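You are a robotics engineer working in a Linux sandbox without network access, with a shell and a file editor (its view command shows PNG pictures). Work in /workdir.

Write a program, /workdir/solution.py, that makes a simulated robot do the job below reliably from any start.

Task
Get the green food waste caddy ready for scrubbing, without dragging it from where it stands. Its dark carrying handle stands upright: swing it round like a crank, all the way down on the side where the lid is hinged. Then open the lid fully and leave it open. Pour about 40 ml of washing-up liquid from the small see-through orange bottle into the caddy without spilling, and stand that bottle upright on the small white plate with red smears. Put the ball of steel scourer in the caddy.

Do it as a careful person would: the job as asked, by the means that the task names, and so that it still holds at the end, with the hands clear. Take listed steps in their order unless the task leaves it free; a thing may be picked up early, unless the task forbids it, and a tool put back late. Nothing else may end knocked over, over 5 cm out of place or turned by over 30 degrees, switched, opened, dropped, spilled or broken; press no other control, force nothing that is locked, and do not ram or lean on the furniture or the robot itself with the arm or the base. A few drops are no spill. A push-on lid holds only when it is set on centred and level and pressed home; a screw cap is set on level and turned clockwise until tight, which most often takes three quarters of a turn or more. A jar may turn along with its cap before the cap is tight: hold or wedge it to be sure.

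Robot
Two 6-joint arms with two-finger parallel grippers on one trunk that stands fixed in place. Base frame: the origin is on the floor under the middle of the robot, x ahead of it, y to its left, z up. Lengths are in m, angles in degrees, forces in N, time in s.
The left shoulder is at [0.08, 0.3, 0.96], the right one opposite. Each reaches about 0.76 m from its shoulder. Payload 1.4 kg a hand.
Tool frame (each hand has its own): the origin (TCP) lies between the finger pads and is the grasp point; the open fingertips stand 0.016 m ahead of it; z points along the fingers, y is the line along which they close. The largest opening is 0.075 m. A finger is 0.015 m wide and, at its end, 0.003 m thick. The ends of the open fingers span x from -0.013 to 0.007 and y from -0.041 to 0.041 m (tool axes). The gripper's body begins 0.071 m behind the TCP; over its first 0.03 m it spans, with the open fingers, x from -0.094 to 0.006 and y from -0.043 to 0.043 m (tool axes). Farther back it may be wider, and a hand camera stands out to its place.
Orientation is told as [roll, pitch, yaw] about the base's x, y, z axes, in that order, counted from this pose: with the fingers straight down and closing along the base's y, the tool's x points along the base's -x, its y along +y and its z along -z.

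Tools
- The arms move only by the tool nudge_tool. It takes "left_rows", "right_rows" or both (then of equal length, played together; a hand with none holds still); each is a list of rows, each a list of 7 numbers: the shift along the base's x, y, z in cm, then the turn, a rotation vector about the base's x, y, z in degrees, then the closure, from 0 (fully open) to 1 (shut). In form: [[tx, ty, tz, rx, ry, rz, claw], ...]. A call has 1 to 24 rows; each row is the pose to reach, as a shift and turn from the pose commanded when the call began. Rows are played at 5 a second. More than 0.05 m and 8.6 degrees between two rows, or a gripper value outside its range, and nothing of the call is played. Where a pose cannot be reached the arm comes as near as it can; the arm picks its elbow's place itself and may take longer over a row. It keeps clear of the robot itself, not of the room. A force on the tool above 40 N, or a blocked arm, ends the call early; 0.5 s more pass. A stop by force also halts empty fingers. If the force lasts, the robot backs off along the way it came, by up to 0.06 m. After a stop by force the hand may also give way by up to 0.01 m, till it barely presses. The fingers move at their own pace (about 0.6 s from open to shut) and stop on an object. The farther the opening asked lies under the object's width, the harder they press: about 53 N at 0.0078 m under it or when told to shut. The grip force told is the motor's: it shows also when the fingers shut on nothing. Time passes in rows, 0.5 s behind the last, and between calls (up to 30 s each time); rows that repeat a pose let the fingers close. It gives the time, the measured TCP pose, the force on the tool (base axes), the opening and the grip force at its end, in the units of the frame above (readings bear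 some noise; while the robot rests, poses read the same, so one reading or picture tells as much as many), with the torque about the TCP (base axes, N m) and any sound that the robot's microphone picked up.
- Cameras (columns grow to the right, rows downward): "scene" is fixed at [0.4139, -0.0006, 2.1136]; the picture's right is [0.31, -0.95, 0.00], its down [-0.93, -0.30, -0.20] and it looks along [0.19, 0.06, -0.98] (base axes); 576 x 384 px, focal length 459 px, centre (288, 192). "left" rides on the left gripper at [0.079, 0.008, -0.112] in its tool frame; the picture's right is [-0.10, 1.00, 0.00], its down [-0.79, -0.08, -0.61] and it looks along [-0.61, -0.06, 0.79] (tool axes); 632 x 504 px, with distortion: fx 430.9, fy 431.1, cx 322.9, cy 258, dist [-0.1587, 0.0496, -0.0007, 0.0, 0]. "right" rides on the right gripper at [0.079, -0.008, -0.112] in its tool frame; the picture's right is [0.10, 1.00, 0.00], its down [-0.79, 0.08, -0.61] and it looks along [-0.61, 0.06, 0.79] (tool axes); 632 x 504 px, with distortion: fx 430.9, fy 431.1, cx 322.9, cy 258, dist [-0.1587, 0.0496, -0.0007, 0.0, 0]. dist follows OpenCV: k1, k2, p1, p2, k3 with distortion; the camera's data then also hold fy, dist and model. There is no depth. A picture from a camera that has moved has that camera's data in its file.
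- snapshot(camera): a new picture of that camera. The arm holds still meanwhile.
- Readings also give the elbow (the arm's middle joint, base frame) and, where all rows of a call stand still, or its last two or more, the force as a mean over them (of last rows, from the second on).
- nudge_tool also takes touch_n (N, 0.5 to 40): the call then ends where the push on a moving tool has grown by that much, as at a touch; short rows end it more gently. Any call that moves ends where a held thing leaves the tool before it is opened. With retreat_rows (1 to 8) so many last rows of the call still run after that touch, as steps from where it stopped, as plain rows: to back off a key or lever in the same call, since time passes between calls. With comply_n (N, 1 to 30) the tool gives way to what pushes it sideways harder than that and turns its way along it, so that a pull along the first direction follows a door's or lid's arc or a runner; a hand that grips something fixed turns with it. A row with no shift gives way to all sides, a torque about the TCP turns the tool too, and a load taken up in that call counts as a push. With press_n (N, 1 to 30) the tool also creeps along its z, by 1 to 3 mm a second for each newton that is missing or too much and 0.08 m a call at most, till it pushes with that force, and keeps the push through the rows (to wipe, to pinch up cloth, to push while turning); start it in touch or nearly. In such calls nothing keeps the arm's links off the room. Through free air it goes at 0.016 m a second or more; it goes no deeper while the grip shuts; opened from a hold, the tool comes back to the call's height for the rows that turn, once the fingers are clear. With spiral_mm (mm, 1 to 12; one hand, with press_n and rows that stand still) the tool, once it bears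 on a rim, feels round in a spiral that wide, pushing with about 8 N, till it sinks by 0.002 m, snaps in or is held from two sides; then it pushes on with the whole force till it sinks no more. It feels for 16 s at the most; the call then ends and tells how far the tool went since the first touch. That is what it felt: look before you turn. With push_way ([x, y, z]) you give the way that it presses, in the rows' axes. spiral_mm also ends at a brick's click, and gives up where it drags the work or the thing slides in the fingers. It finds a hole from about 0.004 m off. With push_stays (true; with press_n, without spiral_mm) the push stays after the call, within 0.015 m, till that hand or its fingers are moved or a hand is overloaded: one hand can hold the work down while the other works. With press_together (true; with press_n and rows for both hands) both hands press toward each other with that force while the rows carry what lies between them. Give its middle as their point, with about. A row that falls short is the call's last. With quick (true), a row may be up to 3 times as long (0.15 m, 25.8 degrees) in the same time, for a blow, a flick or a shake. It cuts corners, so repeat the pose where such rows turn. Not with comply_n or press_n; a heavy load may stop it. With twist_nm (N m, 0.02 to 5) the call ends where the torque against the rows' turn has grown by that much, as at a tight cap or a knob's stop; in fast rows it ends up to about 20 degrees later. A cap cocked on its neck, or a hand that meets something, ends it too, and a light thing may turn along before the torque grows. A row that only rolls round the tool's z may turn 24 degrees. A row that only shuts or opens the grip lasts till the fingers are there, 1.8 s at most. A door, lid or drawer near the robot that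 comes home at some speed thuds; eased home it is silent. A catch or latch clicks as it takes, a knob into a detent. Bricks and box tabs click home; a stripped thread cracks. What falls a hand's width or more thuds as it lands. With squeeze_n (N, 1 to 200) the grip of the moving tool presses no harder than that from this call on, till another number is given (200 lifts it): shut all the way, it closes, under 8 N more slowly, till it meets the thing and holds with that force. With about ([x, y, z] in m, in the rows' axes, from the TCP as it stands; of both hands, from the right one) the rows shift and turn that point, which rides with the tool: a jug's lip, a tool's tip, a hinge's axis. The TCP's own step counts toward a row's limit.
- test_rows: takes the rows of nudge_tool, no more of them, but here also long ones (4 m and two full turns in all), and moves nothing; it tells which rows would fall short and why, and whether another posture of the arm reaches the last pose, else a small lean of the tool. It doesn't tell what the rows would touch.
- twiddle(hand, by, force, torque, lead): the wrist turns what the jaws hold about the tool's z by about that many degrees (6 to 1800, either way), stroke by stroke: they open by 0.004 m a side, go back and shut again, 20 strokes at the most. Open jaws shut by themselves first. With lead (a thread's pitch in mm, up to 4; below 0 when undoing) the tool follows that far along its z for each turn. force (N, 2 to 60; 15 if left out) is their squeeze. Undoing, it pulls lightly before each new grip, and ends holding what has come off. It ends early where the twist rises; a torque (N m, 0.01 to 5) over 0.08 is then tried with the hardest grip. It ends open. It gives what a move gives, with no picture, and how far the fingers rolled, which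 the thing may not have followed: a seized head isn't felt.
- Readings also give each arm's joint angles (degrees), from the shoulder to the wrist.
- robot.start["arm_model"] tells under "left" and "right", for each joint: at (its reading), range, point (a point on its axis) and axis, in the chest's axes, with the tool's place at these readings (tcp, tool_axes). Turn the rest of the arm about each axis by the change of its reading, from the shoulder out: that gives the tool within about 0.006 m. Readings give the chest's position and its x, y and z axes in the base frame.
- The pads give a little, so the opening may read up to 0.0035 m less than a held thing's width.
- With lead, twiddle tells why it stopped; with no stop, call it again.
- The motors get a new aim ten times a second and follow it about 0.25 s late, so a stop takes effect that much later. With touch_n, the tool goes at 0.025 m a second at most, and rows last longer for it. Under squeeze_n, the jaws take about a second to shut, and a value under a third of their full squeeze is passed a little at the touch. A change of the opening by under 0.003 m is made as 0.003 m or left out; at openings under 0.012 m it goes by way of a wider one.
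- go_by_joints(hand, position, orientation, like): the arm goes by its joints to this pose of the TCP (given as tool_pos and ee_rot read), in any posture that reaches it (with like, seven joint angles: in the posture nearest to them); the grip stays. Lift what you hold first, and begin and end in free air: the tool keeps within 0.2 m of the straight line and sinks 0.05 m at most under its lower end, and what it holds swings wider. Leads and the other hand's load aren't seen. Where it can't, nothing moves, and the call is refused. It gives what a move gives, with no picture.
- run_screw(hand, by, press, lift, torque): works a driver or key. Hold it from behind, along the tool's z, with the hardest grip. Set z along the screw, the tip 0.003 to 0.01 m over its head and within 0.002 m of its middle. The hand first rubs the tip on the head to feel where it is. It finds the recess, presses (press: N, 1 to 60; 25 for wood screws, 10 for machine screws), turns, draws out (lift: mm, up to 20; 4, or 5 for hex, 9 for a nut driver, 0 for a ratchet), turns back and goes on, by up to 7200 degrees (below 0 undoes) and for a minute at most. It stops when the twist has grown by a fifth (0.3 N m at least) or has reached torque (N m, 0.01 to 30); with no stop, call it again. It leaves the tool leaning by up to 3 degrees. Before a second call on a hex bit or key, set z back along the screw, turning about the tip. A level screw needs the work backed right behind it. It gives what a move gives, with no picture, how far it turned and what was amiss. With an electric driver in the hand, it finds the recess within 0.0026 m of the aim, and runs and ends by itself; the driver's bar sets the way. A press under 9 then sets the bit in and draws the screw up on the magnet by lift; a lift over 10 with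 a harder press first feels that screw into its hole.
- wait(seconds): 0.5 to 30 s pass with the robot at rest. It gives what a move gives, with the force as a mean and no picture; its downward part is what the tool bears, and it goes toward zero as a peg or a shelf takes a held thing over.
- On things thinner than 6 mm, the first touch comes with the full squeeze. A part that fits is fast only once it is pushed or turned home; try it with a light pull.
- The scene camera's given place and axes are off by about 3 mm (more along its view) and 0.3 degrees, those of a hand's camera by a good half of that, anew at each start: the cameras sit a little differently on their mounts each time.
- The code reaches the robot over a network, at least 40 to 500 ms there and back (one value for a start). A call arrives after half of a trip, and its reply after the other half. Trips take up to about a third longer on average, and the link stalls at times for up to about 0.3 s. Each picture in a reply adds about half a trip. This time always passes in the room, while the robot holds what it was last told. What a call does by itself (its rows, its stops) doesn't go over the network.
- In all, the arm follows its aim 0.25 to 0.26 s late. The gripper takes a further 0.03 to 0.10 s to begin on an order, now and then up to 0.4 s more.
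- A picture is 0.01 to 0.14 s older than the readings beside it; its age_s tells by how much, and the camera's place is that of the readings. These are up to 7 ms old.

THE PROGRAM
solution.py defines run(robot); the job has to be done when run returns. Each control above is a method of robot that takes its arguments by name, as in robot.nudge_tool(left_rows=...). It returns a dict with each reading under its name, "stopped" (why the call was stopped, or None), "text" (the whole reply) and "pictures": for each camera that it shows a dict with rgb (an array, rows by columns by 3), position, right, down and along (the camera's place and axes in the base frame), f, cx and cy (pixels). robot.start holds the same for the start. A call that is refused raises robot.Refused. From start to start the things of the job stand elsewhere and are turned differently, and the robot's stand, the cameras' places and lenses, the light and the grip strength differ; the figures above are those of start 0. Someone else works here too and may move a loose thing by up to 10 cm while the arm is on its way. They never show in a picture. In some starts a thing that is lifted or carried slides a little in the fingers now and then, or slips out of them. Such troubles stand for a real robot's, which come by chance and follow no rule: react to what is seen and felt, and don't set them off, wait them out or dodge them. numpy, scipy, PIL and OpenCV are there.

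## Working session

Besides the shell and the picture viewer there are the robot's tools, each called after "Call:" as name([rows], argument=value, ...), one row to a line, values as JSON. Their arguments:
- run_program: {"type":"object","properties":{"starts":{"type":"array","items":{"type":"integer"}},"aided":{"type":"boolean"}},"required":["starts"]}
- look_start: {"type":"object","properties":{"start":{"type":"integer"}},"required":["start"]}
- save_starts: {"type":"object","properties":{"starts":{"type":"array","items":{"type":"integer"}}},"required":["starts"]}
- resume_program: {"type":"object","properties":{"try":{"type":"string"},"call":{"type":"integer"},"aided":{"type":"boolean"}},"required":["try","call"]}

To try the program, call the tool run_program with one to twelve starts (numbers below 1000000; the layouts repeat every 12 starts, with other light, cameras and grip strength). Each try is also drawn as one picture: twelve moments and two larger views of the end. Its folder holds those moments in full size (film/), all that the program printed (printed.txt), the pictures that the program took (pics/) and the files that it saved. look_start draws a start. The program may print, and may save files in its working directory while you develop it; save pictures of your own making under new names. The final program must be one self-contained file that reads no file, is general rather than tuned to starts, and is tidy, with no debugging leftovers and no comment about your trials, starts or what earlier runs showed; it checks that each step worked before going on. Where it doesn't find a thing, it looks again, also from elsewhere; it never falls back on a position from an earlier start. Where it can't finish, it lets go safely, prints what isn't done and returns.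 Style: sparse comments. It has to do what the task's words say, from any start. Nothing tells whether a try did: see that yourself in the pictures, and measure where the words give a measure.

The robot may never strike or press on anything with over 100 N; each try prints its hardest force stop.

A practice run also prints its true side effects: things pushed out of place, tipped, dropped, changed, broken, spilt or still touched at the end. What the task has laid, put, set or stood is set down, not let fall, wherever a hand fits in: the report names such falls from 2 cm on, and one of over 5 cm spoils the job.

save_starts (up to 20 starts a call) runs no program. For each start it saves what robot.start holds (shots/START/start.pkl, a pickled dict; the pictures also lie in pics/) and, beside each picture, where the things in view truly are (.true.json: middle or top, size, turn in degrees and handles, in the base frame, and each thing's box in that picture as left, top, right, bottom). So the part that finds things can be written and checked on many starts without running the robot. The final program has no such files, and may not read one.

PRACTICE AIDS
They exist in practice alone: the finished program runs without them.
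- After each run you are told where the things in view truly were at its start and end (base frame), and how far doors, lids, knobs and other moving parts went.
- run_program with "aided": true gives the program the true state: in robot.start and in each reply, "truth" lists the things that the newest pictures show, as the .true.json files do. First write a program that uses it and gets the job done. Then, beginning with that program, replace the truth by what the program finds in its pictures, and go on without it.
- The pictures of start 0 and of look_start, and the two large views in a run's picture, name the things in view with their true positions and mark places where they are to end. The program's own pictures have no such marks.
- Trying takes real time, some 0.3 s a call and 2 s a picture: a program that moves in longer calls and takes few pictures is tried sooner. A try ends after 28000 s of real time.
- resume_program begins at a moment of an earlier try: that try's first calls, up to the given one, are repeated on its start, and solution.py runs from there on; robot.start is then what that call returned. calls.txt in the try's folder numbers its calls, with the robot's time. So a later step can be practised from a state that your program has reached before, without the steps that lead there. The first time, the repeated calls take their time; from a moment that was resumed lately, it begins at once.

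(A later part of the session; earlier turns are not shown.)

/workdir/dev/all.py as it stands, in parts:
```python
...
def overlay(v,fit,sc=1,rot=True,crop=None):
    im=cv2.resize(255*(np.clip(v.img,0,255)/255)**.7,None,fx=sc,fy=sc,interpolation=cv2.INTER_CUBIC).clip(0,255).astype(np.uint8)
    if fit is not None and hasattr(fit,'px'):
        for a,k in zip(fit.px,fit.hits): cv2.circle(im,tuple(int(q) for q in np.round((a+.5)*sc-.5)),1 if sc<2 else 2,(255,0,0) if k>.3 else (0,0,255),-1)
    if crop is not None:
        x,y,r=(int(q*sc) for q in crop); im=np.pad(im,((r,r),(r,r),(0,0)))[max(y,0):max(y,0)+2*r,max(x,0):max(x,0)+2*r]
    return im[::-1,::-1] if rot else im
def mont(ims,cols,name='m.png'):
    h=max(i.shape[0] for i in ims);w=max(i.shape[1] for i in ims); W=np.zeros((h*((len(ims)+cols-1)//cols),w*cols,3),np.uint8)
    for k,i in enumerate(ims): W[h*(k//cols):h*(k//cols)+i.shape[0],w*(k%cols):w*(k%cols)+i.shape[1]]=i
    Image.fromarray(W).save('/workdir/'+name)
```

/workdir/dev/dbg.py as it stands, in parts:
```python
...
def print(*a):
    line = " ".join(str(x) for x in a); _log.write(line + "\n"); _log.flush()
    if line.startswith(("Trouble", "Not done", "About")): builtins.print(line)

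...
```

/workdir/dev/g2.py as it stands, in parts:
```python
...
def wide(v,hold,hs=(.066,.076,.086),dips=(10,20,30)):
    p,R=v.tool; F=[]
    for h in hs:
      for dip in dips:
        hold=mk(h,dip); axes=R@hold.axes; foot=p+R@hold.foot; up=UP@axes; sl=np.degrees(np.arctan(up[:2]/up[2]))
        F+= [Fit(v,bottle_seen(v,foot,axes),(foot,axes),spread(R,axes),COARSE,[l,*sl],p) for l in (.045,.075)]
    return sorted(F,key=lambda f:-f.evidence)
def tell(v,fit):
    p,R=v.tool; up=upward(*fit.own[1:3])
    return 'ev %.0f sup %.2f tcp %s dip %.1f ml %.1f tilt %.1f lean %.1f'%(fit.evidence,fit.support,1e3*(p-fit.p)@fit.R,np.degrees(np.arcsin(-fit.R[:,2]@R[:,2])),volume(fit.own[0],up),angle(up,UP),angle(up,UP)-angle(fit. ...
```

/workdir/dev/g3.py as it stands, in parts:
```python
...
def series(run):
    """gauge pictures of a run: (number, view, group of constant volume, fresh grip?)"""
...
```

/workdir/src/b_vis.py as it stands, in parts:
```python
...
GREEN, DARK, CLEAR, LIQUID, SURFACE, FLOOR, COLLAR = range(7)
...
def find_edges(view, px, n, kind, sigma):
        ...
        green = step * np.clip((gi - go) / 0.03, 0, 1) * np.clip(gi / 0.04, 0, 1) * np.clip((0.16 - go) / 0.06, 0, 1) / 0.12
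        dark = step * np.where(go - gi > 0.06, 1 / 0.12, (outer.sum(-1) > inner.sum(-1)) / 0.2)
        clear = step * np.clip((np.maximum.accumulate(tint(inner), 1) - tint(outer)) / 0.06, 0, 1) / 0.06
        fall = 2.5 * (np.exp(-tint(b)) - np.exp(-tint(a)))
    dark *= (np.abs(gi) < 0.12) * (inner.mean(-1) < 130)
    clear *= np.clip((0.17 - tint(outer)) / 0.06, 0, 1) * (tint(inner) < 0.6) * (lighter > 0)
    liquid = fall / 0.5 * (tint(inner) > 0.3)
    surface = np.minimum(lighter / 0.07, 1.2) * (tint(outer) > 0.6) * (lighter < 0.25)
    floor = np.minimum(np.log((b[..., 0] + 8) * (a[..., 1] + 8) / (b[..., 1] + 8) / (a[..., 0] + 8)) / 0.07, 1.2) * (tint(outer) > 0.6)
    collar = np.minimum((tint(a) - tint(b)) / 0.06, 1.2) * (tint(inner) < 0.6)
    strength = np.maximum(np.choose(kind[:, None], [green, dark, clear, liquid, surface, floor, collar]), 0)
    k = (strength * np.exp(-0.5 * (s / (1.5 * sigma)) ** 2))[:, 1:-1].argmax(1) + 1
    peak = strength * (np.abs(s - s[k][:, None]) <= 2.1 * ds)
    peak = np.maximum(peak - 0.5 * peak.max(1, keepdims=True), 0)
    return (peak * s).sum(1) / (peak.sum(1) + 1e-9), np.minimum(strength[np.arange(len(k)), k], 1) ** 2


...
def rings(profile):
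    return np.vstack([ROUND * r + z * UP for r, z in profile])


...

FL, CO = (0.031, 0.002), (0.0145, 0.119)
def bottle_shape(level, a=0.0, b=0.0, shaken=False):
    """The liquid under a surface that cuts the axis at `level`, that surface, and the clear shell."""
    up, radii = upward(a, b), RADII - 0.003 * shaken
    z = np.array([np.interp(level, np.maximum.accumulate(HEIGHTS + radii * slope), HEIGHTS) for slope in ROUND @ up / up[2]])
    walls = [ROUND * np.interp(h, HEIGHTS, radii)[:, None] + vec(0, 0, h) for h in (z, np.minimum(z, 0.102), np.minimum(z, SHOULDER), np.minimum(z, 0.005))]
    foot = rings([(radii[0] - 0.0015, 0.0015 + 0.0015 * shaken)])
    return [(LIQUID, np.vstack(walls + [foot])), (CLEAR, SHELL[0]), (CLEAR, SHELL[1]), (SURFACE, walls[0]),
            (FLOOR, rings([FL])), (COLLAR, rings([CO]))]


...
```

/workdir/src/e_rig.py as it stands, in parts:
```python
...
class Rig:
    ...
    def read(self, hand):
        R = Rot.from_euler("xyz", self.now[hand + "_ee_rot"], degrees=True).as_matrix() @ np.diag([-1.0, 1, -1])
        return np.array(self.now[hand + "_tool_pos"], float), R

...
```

View /workdir/m.png

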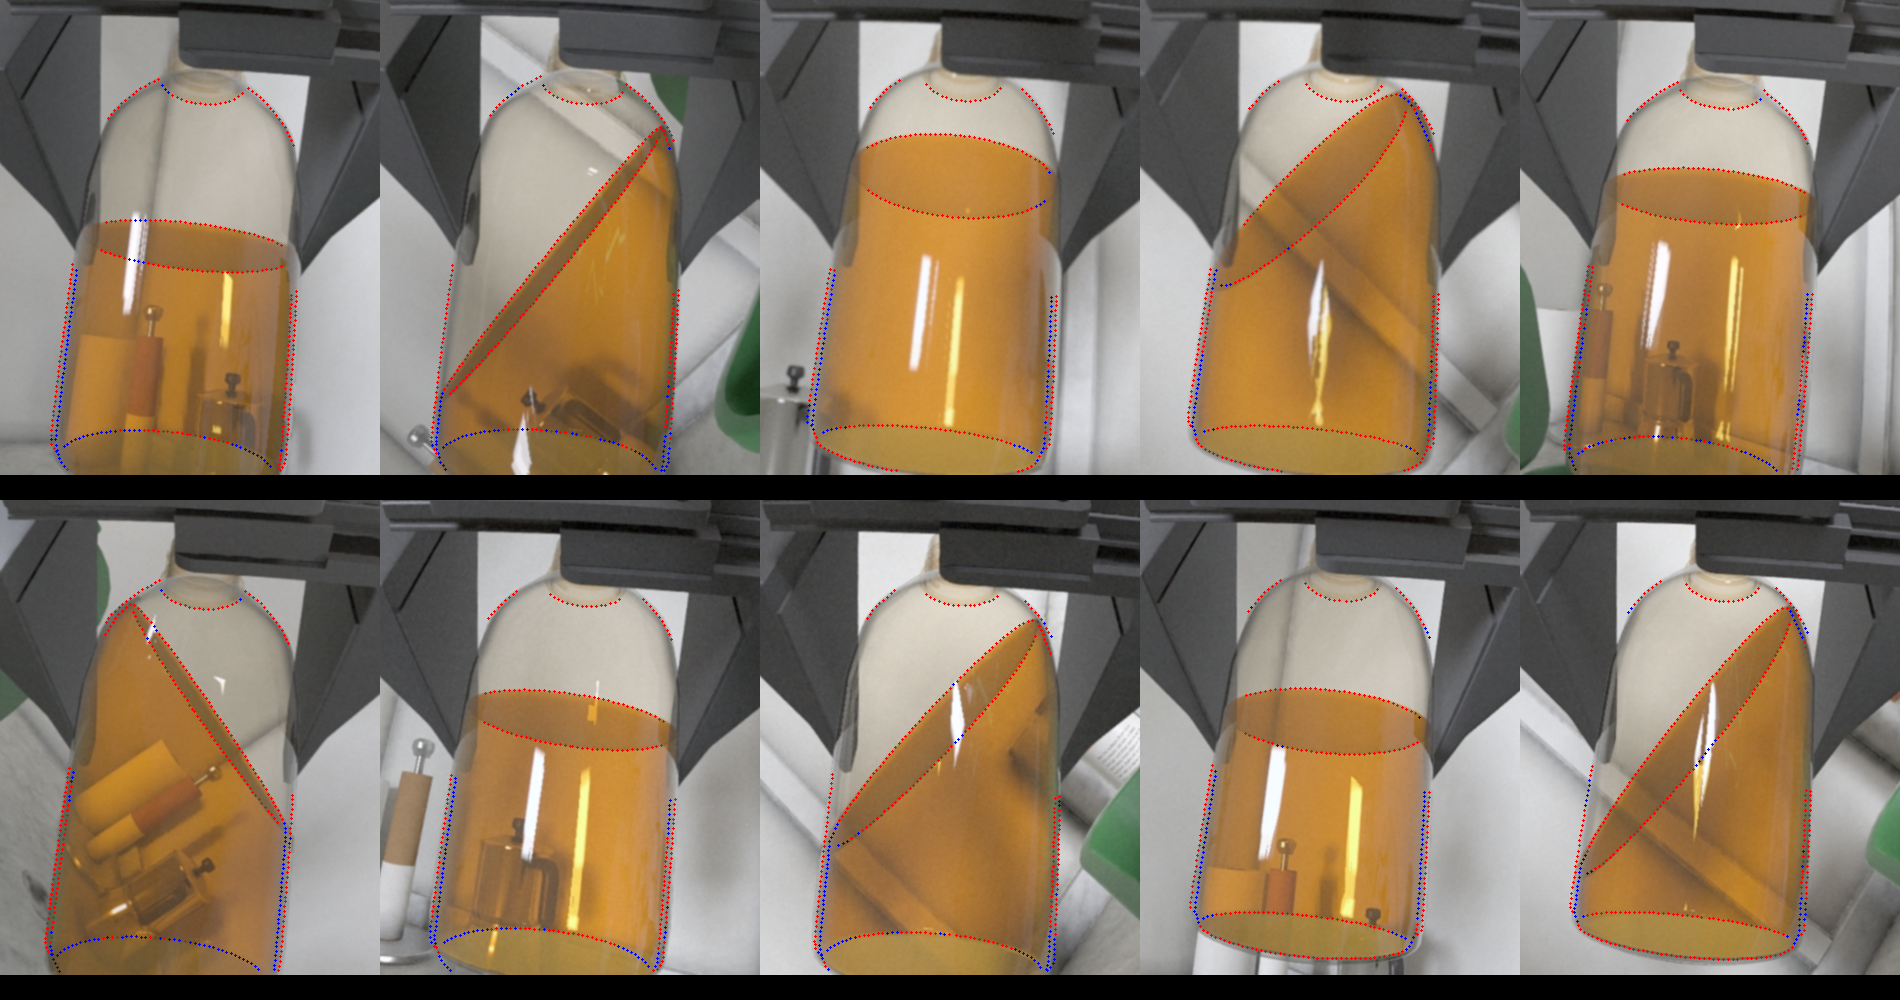

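```bash
cd /workdir && python3 - <<'E'
def sub(f,a,b):
    s=open(f).read(); assert s.count(a)==1,(f,a,s.count(a)); open(f,'w').write(s.replace(a,b))
f='src/b_vis.py'
sub(f,"FL, CO = (0.031, 0.002), (0.0145, 0.119)\n","")
sub(f,"(FLOOR, rings([FL])), (COLLAR, rings([CO]))]","(FLOOR, rings([(0.031, 0.0012)])), (COLLAR, rings([(0.0143, 0.1207)]))]")
sub(f,"(a[..., 0] + 8)) / 0.07, 1.2)","(a[..., 0] + 8)) / 0.045, 1.2)")
E
export OMP_NUM_THREADS=1 OPENBLAS_NUM_THREADS=1; python3 t.py "(.0005,.003,.7,8)" > o1.txt & python3 t.py "(.003,.004,4,2)" > o2.txt; wait; cat o1.txt; echo; cat o2.txt
```

```text
52 *201.8[1.0 64.8 20] 201.8[0.9 68.8 25] (202)[1.0 68.3 25] 198.0[0.8 70.2 25] 198.5[0.7 70.3 25] (201)[1.1 70.3 25] | 181.6[3.0 72.1 29] (186)[2.9 72.7 33] 176.1[2.5 72.6 34]
53 *257.1[1.4 62.9 20] 257.0[1.3 63.0 20] (258)[1.4 63.0 20] | 236.2[1.4 63.0 20] (238)[1.5 63.0 20] | 220.5[1.5 63.0 20] (222)[1.6 62.9 20] | 217.4[1.4 63.0 20] 217.1[1.3 62.9 20]
56 *262.0[0.6 70.6 25] 265.5[3.8 72.8 28] (267)[3.9 72.7 27] 257.5[3.8 72.0 28] *260.6[-2.4 65.1 20] 261.1[-1.9 65.5 21] (263)[0.2 65.9 23] 261.2[0.1 66.2 23] 261.0[0.2 66.1 23] (263)[0.2 66.1 23] | 239.1[0.2 66.1 23] (241)[0.2 66.0 23] | 226.4[0.2 66.1 23] (229)[0.2 66.1 23] | 221.1[0.2 66.1 23] 221.2[0.2 66.2 23]
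57 *220.0[0.5 63.5 21] 220.3[0.3 63.5 21] (223)[2.5 65.0 22] | 206.4[3.6 66.2 24] (204)[3.9 64.7 22] | 199.8[3.7 66.4 24] (197)[3.9 64.9 22] 196.4[4.8 72.0 25] 190.1[3.2 74.9 26] (194)[2.6 74.3 25] 184.1[0.6 73.7 28] 188.2[0.6 75.2 32] (193)[0.5 75.1 32] 191.7[3.9 77.8 37]
58 *204.0[-1.1 61.7 21] 204.2[-1.2 61.8 21] (208)[-1.4 61.9 21] | 188.3[-1.2 61.9 21] (192)[-1.4 62.0 21] | 174.6[-1.2 61.9 21] (178)[-1.4 62.0 21] | 163.9[-1.2 61.9 21] 164.0[-1.4 62.0 21]

52 *201.8[1.0 64.8 20] 200.6[0.5 68.3 24] (200)[0.7 67.6 23] 207.5[1.8 73.2 29] 202.4[1.7 71.6 27] (209)[1.1 72.0 27] | 179.3[2.2 71.3 28] (189)[3.5 73.2 33] 174.9[2.1 72.3 34]
53 *257.1[1.4 62.9 20] 257.1[1.3 63.0 20] (258)[1.6 62.9 20] | 236.2[1.4 63.0 20] (237)[1.5 63.0 20] | 220.6[1.4 63.0 20] (221)[1.9 62.9 20] | 217.5[1.3 63.0 20] 217.3[1.3 62.9 20]
56 *262.0[0.6 70.6 25] 264.4[3.2 72.2 27] (265)[3.0 71.8 26] 260.0[4.4 72.7 29] *260.6[-2.4 65.1 20] 260.8[-1.7 65.5 21] (263)[0.2 66.0 23] 261.5[0.2 66.3 23] 261.0[0.2 66.1 23] (264)[0.0 66.4 23] | 239.2[0.2 66.1 23] (242)[0.2 66.1 23] | 226.3[0.1 66.0 23] (230)[-0.2 66.5 23] | 221.1[0.2 66.1 23] 224.1[-0.5 66.9 24]
57 *220.0[0.5 63.5 21] 221.3[0.1 63.8 22] (223)[2.5 64.9 22] | 206.2[3.5 66.2 24] (205)[4.2 65.2 23] | 199.9[3.7 66.4 24] (199)[4.2 65.2 23] 196.9[5.0 72.2 25] 191.1[3.5 75.2 26] (194)[2.6 74.3 25] 188.4[3.1 75.0 28] 188.1[0.9 75.1 32] (196)[2.8 76.2 33] 192.1[4.1 77.9 38]
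58 *204.0[-1.1 61.7 21] 204.1[-1.2 61.8 21] (208)[-1.7 62.0 21] | 188.3[-1.2 61.8 21] (192)[-1.5 62.0 21] | 174.6[-1.2 61.9 21] (178)[-1.6 62.0 21] | 163.7[-1.1 61.9 21] 164.4[-1.7 62.1 21]
```

```bash
cd /workdir && for s in 52 53 56 57 58; do echo == $s $(grep "bot ok" runs/023_start$s/log.txt | sed 's/.*own//; s/sd.*//' | tr -d '\n'); done; tail -22 runs/023_start57/log.txt | cut -c1-150
cat > t2.py <<'E'
exec(open('/workdir/dev/g3.py').read())
ims=[]
for run,ns in (('023_start57',(26,29,30,34,35)),):
    for n,v,g,fresh in series(run):
        if n in ns:
            F=wide(v,None,(.067,.072,.077),(20,26,32)); fit=F[0]; print(run,n,tell(v,fit)); print('     ',tell(v,F[3])); print('     ',tell(v,F[7]))
            ims.append(overlay(v,fit,1.3,True,(322,225,225))[:,100:-100])
mont(ims,5)
E
python3 t2.py
```

```text
== 52 [63.6] [63.5] [63.7] [75.] [63.5] [63.4] [63.5] [57.6]
== 53 [80.7] [81.1] [80.9] [66.]
== 56 [81.6] [82.] [81.4] [81.2] [81.6] [81.] [80.3] [69.6]
== 57 [69.2] [68.6] [69.6] [62.]
== 58 [64.2] [63.7] [63.8] [45.5]
#36 t281 r cad ok sup 0.88 n 95 surp 1.5 x [ 1.1 -3.2  1.2  1.5 -0.8 -0.5] own [ 91.8 107.3] sd [4.1 1.4 2.4]
#37 t284 gauge sup 0.68 tcp [ 1.3  0.1 75.7 34.1] lev 61.1 ml 193.4 tilt 58.7 (thought 57.4) gap 66.3
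  probe true [59] seeming 57.2 leaned 58.5 tilted
  glance {'pla': [483, -275], 'sco': [533, 199], 'can': [764, -192]}
#38 t300 survey sup 0.78 cad [503. -10.] yaw 155.0 own [ 91.9 107.3]
Trouble: there is no free spot for the bottle
  glance {'pla': [483, -275], 'sco': [533, 199], 'can': [764, -192]}
  glance {'pla': [483, -275], 'sco': [533, 199], 'can': [764, -192]}
#39 t304 survey sup 0.78 cad [503. -10.] yaw 155.0 own [ 91.9 107.3]
Trouble: there is no free spot for the bottle
  glance {'pla': [483, -275], 'sco': [533, 199], 'can': [764, -192]}
plans: pour r 1.86; pour r 1.86; pour l 0.05; pour l 0.00; pour r 0.23; pour r 0.00; pour r 1.86; pour r 1.86; pour l 0.10; pour l 0.00; pour r 0.33; 
  glance {'pla': [483, -275], 'sco': [533, 199], 'can': [764, -191]}
#40 t318 gauge sup 0.66 tcp [ 1.3 -0.6 75.7 34.1] lev 59.4 ml 190.3 tilt 0.8 (thought 0.4) gap 66.3
STOP t324 stopped in row 3 (right hand): the force on the tool changed by as much as was asked; the  []
#41 t328 r bot ok sup 0.62 n 250 surp 1.6 x [-7.4  2.  -1.5 -0.5  0.4  0.2] own [62.] sd [0.9 1.7 1.5]
  glance {'pla': [483, -275], 'sco': [533, 199], 'can': [764, -192], 'bot': [650, -248]}
#42 t332 survey sup 0.77 cad [503. -10.] yaw 155.0 own [ 92.  107.3]
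Not done: the washing-up liquid is not poured
Not done: the bottle is not on the plate
Not done: the scourer is not in the caddy
About 31 ml poured.
023_start57 26 ev 110 sup 0.70 tcp [ 4.   0.2 67. ] dip 25.2 ml 201.8 tilt 5.5 lean -3.2
      ev 108 sup 0.70 tcp [ 3.2  0.2 66.1] dip 23.8 ml 199.0 tilt 4.2 lean -3.2
      ev 107 sup 0.69 tcp [ 3.4  0.2 66.5] dip 24.2 ml 200.3 tilt 4.5 lean -3.3
023_start57 29 ev 100 sup 0.66 tcp [ 5.   0.6 72.3] dip 24.8 ml 197.3 tilt 4.3 lean -2.7
      ev 97 sup 0.65 tcp [ 4.7  0.6 72. ] dip 24.3 ml 196.4 tilt 3.7 lean -2.8
      ev 91 sup 0.63 tcp [ 3.8  0.3 70.5] dip 23.6 ml 191.4 tilt 3.2 lean -2.6
023_start57 30 ev 90 sup 0.62 tcp [ 3.1 -0.  74.9] dip 25.9 ml 190.2 tilt 4.7 lean -3.7
      ev 87 sup 0.62 tcp [ 2.7 -0.  74.6] dip 25.7 ml 189.1 tilt 4.5 lean -3.7
      ev 85 sup 0.61 tcp [ 2.1  0.1 74.2] dip 25.7 ml 187.9 tilt 4.6 lean -3.6
023_start57 34 ev 107 sup 0.68 tcp [ 0.9  0.2 74.1] dip 28.3 ml 185.4 tilt 3.3 lean -2.8
      ev 106 sup 0.68 tcp [ 1.7  0.2 74.6] dip 29.5 ml 187.3 tilt 4.5 lean -2.8
      ev 105 sup 0.67 tcp [ 0.5  0.2 73.6] dip 27.8 ml 183.9 tilt 2.8 lean -2.8
023_start57 35 ev 84 sup 0.61 tcp [-1.5 -0.8 74.1] dip 31.9 ml 184.0 tilt 8.1 lean -2.7
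      ev 83 sup 0.60 tcp [ 0.1 -0.3 75.6] dip 33.3 ml 189.1 tilt 9.5 lean -2.8
      ev 80 sup 0.59 tcp [-0.4 -0.2 74.1] dip 30.6 ml 184.6 tilt 6.7 lean -2.9
```

View /workdir/m.png

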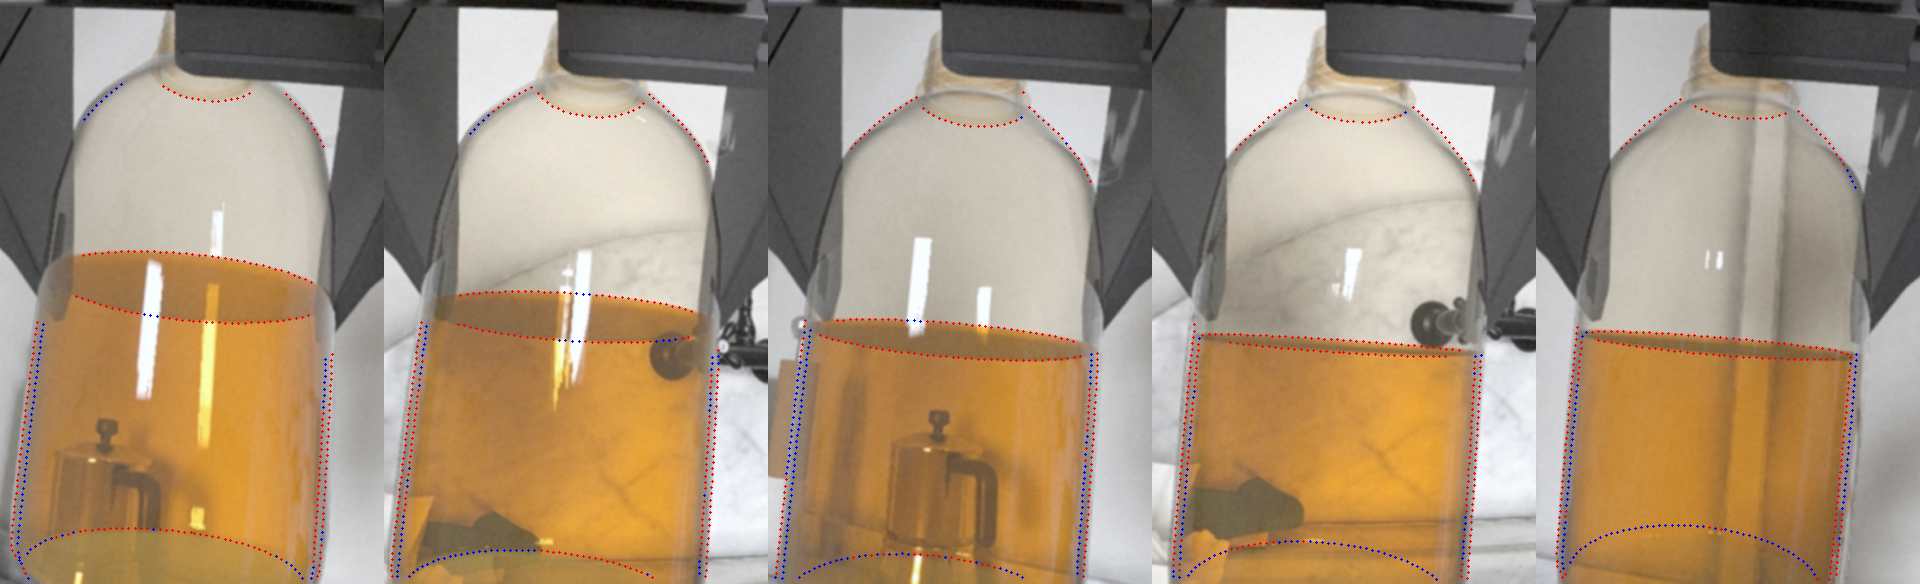

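```bash
cd /workdir && ls && wc -l src/*.py && cat build.sh
```

```text
__pycache__
build.sh
dev
kin0.py
m.png
m1.png
m2.png
o1.txt
o2.txt
pics
runs
shots
solution.py
src
src_015
src_022
start0
t.py
t2.py
tab.py
  103 src/a_kin.py
  431 src/b_vis.py
  151 src/c_world.py
  281 src/d_ways.py
  198 src/e_rig.py
  141 src/f_eye.py
  354 src/g_job.py
 1659 total
#!/bin/sh
cd /workdir && cat src/*.py dev/dbg.py "$@" > solution.py && python3 -m py_compile solution.py && echo built
```

```bash
cd /workdir && cat src/a_kin.py && cat src/c_world.py
```

```text
"""Handle down, lid open, 40 ml of washing-up liquid into the caddy, bottle on the plate, scourer in the caddy."""
import cv2
import numpy as np
from scipy.linalg import block_diag
from scipy.spatial import ConvexHull
from scipy.spatial.transform import Rotation as Rot

SIDE = {"left": 1.0, "right": -1.0}
OTHER = {"left": "right", "right": "left"}
UP = np.array([0.0, 0.0, 1.0])
TOP = 0.9
OPEN = 0.075


class Failed(Exception):
    pass


# ---------------------------------------------------------------- kinematics

Q_LO = np.array([-148.0, -88, 16, -88, 8, -118])
Q_HI = np.array([173.0, 118, 175, 88, 172, 118])
UPPER, FORE, FORE_BEND = 0.264, np.hypot(0.245, 0.06), np.arctan2(0.06, 0.245)
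LEVEL = np.array([[0.0, 0, 1], [0, 1, 0], [-1, 0, 0]])


def unit(v):
    v = np.asarray(v, float)
    return v / (np.linalg.norm(v, axis=-1, keepdims=True) + 1e-12)


def vec(*parts):
    return np.stack(np.broadcast_arrays(*parts), -1).astype(float)


def apply(R, v):
    return (R @ np.asarray(v, float)[..., None])[..., 0]


def flip(R):
    return np.swapaxes(R, -1, -2)


def spin(w):
    w = np.array(w, float)
    return Rot.from_rotvec(w.reshape(-1, 3), degrees=True).as_matrix().reshape(w.shape + (3,))


def rotvec(R):
    return Rot.from_matrix(R).as_rotvec(degrees=True)


def heading(yaw):
    return vec(np.cos(np.radians(yaw)), np.sin(np.radians(yaw)), 0)


def angle(a, b):
    return np.degrees(np.arccos(np.clip((unit(a) * unit(b)).sum(-1), -1, 1)))


def aim(angles):
    """Tool axes from (yaw, dip, roll) of the fingers; at roll 0 the camera hangs below them."""
    a = np.array(angles, float)
    return (Rot.from_euler("ZYX", a.reshape(-1, 3), degrees=True).as_matrix() @ LEVEL).reshape(a.shape + (3,))


def angles_of(R):
    return Rot.from_matrix(R @ LEVEL.T).as_euler("ZYX", degrees=True)


def reach(hand, p, R):
    """Degrees left to the nearest joint limit (below 0: out of reach), and the places of elbow, wrist, hand joint and its motor."""
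    s, base, z = -SIDE[hand], np.array([0.06, 0.3 * SIDE[hand], 0.96]), R[..., 2]
    joint = p - 0.1663 * z - 0.044 * R[..., 0]
    w = joint - base
    a1 = np.arctan2(w[..., 1], w[..., 0])
    c, n = np.cos(a1), np.sin(a1)
    a5 = np.arcsin(np.clip(n * z[..., 0] - c * z[..., 1], -1, 1))
    phi = np.arctan2(-z[..., 2], c * z[..., 0] + n * z[..., 1])
    u = np.hypot(w[..., 0], w[..., 1]) - 0.02 - 0.074 * np.cos(phi)
    v = w[..., 2] + 0.074 * np.sin(phi)
    bend = np.arccos(np.clip((u * u + v * v - UPPER ** 2 - FORE ** 2) / (2 * UPPER * FORE), -1, 1))
    a2 = np.arctan2(u, v) - np.arctan2(FORE * np.sin(bend), UPPER + FORE * np.cos(bend))
    a3 = bend + FORE_BEND
    a4 = (phi - a2 - a3 + 1.5 * np.pi) % (2 * np.pi) - np.pi
    k = vec(c * np.sin(phi), n * np.sin(phi), np.cos(phi))
    a6 = np.arctan2((k * R[..., 1]).sum(-1), -(k * R[..., 0]).sum(-1))
    q = np.degrees(vec(s * a1, a2, a3, a4, np.pi / 2 + s * a5, s * a6))
    room = np.minimum(np.minimum(q - Q_LO, Q_HI - q).min(-1), (UPPER + FORE - 0.001 - np.hypot(u, v)) / 0.0015)
    out = 0.02 + UPPER * np.sin(a2)
    elbow = base + vec(c * out, n * out, UPPER * np.cos(a2))
    return room, elbow, base + vec(c * (u + 0.02), n * (u + 0.02), v), joint, joint + 0.05 * k


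def levers(hand, p, R):
    """The shift (m) and turn (degrees) of the tool for one degree at each joint, and for a shift of the whole arm."""
    _, elbow, wrist, joint, motor = reach(hand, p, R)
    base = np.array([0.06, 0.3 * SIDE[hand], 0.96])
    out = unit((joint - base) * [1, 1, 0])
    across = np.cross(UP, out)
    axes = np.array([UP, across, across, across, unit(motor - joint), R[:, 2]])
    points = np.array([base, base + 0.02 * out, elbow, wrist, joint, joint])
    return np.c_[np.c_[np.radians(np.cross(axes, p - points)), axes].T, np.eye(6)[:, :3]]


# ---------------------------------------------------------------- clearance and search

TIERS = {"bottle": [(0.034, 0.103), (0.026, 0.114), (0.013, 0.139)], "plate": [(0.1, 0.02)],
         "scourer": [(0.03, 0.025)], "canister": [(0.04, 0.23)]}
FIN = np.array([[x, t, z] for z, back, thick in ((0.016, -0.005, 0.002), (0.006, -0.014, 0.004), (-0.005, -0.023, 0.006),
                                                 (-0.017, -0.033, 0.009), (-0.031, -0.045, 0.015), (-0.044, -0.068, 0.022),
                                                 (-0.057, -0.092, 0.029))
                for x, t in ((0.0065, 0.0), (0.0065, thick), (back, 0.0), (back / 2, thick))]
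               + [[x, 0.031, -0.07] for x in (0.0065, -0.027, -0.06, -0.094)])
PALM = np.array([[x, y, -0.079, 0.021] for x in (-0.074, -0.044, -0.014) for y in (-0.036, 0, 0.036)]
                + [[-0.044, 0, -0.12, 0.036], [0.012, 0, -0.125, 0.012], [0.048, 0, -0.123, 0.012]])
BOTTLE_BALLS = np.array([[0, 0, z, 0.034] for z in (0.034, 0.062, 0.09)] + [[0, 0, 0.128, 0.015]]
                        + [[*(0.03 * heading(a)[:2]), -0.01, 0.004] for a in range(0, 360, 45)])


def hand_balls(hand, gap):
    """Balls (x, y, z, radius) in the tool frame that stand for the hand."""
    fin = np.c_[FIN + [0, gap / 2, 0], np.zeros(len(FIN))]
    return np.vstack([fin, fin * [1, -1, 1, 1], PALM, [0.083, 0.008 * SIDE[hand], -0.117, 0.017]])


def arm_balls(hand, p, R, balls):
    room, elbow, wrist, joint, motor = reach(hand, p, R)
    links = [motor, joint, (joint + wrist) / 2] + [wrist + t * (elbow - wrist) for t in (0, 0.2, 0.4, 0.6, 0.8, 1)]
    points = np.concatenate([p[..., None, :] + balls[:, :3] @ flip(R), np.stack(links, -2)], -2)
    return room, points.astype(np.float32), np.r_[balls[:, 3], np.full(len(links), 0.042)].astype(np.float32)


def slab(a, b):
    return np.minimum(np.maximum(a, b), 0) + np.sqrt(np.maximum(a, 0) ** 2 + np.maximum(b, 0) ** 2)


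def rounded(x, y, a, b, r):
    return slab(np.abs(x) - (a - r), np.abs(y) - (b - r)) - r


class World:
    """What stands on the counter. The caddy's y axis points to its hinge."""

    def __init__(self):
        self.origin, self.axes = None, None
        self.handle, self.lid = 0.0, 0.0
        self.things = {}
        self.back, self.clutter = 1.0, None
        self.arms = {hand: np.zeros((0, 4)) for hand in SIDE}

    def place(self, local):
        return self.origin + np.asarray(local, float) @ self.axes.T

    def distances(self, P, handle=None, lid=None):
        """Signed distances of points from each thing; handle and lid may give an angle for each step of a path."""
        x, y, z = np.moveaxis(P, -1, 0)
        d = {"counter": z - TOP, "room": np.minimum(0.7 - np.abs(y), slab(np.float32(self.back) - x, z - 1.15))}
        for name, at in self.things.items():
            r = np.sqrt((x - float(at[0])) ** 2 + (y - float(at[1])) ** 2)
            d[name] = np.min([slab(r - radius, z - float(at[2] + height)) for radius, height in TIERS[name]], 0)
        if self.origin is None:
            return d
        x, y, z = np.moveaxis((P - self.origin.astype(np.float32)) @ self.axes.astype(np.float32), -1, 0)

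        def turned(about, deg):
            a = np.radians(deg, dtype=np.float32)[..., None]
            v, w = y - float(about[1]), z - float(about[2])
            return v * np.cos(a) - w * np.sin(a), v * np.sin(a) + w * np.cos(a)

        side = rounded(x, y, 0.0762, 0.0635, 0.037)
        wall = side + 0.075 * np.maximum(0.148 - z, 0)
        d["body"] = np.minimum(slab(np.abs(wall + 0.0015) - 0.0015, z - 0.158), slab(np.abs(side - 0.0015) - 0.0045, np.abs(z - 0.153) - 0.005))
        v, w = turned(HINGE, self.lid if lid is None else lid)
        d["lid"] = np.minimum(slab(rounded(x, v + 0.07, 0.0833, 0.0704, 0.04), np.abs(w - 0.006) - 0.006),
                              slab(rounded(x, v + 0.14, 0.034, 0.008, 0.002), np.abs(w - 0.004) - 0.004))
        v, w = turned(PIVOT, self.handle if handle is None else handle)
        d["handle"] = slab(np.maximum(np.abs(rounded(x, w, 0.0916, 0.1013, 0.013)) - 0.0023, -w - 0.008), np.abs(v) - 0.0068)
        return d

    def lack(self, hand, p, R, balls, near=(), want=0.028, **angles):
        """How far each pose falls short of the room it should have: 0 is ample, 1 the least that will do.

        `near` gives, for the things that are worked on, the room that the fingertips need from them.
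        """
        room, P, radius = arm_balls(hand, p, R, balls)
        lack = (10 - room) / 8
        lack = np.where(lack > 1, 1 + np.log(np.maximum(lack, 1)), lack)
        rows = room.min(-1) > min(0, np.quantile(room.min(-1), 0.8)) - 1e-6
        P, behind = P[rows], np.r_[np.maximum(-0.004 - balls[:, 2], 0), np.ones(len(radius) - len(balls))]
        d = self.distances(P, **angles)
        for i, ball in enumerate(self.arms[OTHER[hand]].astype(np.float32)):
            d[i] = np.sqrt(((P - ball[:3]) ** 2).sum(-1)) - ball[3]
        worst = lack[rows]
        for name in d:
            need = np.minimum(near[name] + 0.2 * behind, 0.02) if name in near else np.full(len(radius), want)
            scale = (1 / (0.6 * np.maximum(need, 0) + 0.003)).astype(np.float32)
            worst = np.maximum(worst, (((need + radius).astype(np.float32) - d[name]) * scale).max(-1))
        lack[~rows] += 3
        lack[rows] = worst
        return np.maximum(lack, 0)


def search(cost, lo, hi, start=None, size=300, rounds=8):
    """Random search that narrows in on the least cost within the bounds."""
    rng = np.random.default_rng(search.calls)
    search.calls += 1
    lo, hi = np.array(lo, float), np.array(hi, float)
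    x = rng.uniform(lo, hi, (4 * size, len(lo)))
    if start is not None:
        x[0] = start
    best, scores = x[:0], np.zeros(0)
    for k in range(rounds + 1):
        best, scores = np.vstack([best, x]), np.r_[scores, cost(x)]
        keep = np.argsort(scores)[:max(4, 24 - 3 * k)]
        best, scores = best[keep], scores[keep]
        step = rng.normal(size=(size, len(lo))) * (hi - lo) * 0.12 * 0.75 ** k * (rng.random((size, len(lo))) < 0.6)
        x = np.clip(best[rng.integers(len(best), size=size)] + step, lo, hi)
    return best[0], scores[0]


search.calls = 0


class Plan:
    """The best of a family of paths; `way` maps parameters to poses, a further lack and a dislike."""

    def __init__(self, world, hand, way, lo, hi, balls, start=None, **room):
        def judge(x):
            p, R, more, dislike = way(x)
            lack = np.maximum(world.lack(hand, p, R, balls, **room), more)
            return lack.max(1), 0.3 * lack.mean(1) + dislike

        def cost(x):
            lack, dislike = judge(x)
            return lack + 2 * np.maximum(lack - 0.7, 0) + dislike

        self.hand = hand
        self.x, self.cost = search(cost, lo, hi, start)
        self.lack = judge(self.x[None])[0][0]
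        self.p, self.R = (a[0] for a in way(self.x[None])[:2])

    def poses(self):
        return list(zip(self.p, self.R))


def cheapest(plans):
    return min(plans, key=lambda plan: plan.cost)


def usable(plan, purpose):
    if plan.lack > 1.2:
        raise Failed("there is no room to " + purpose)
    return plan
```

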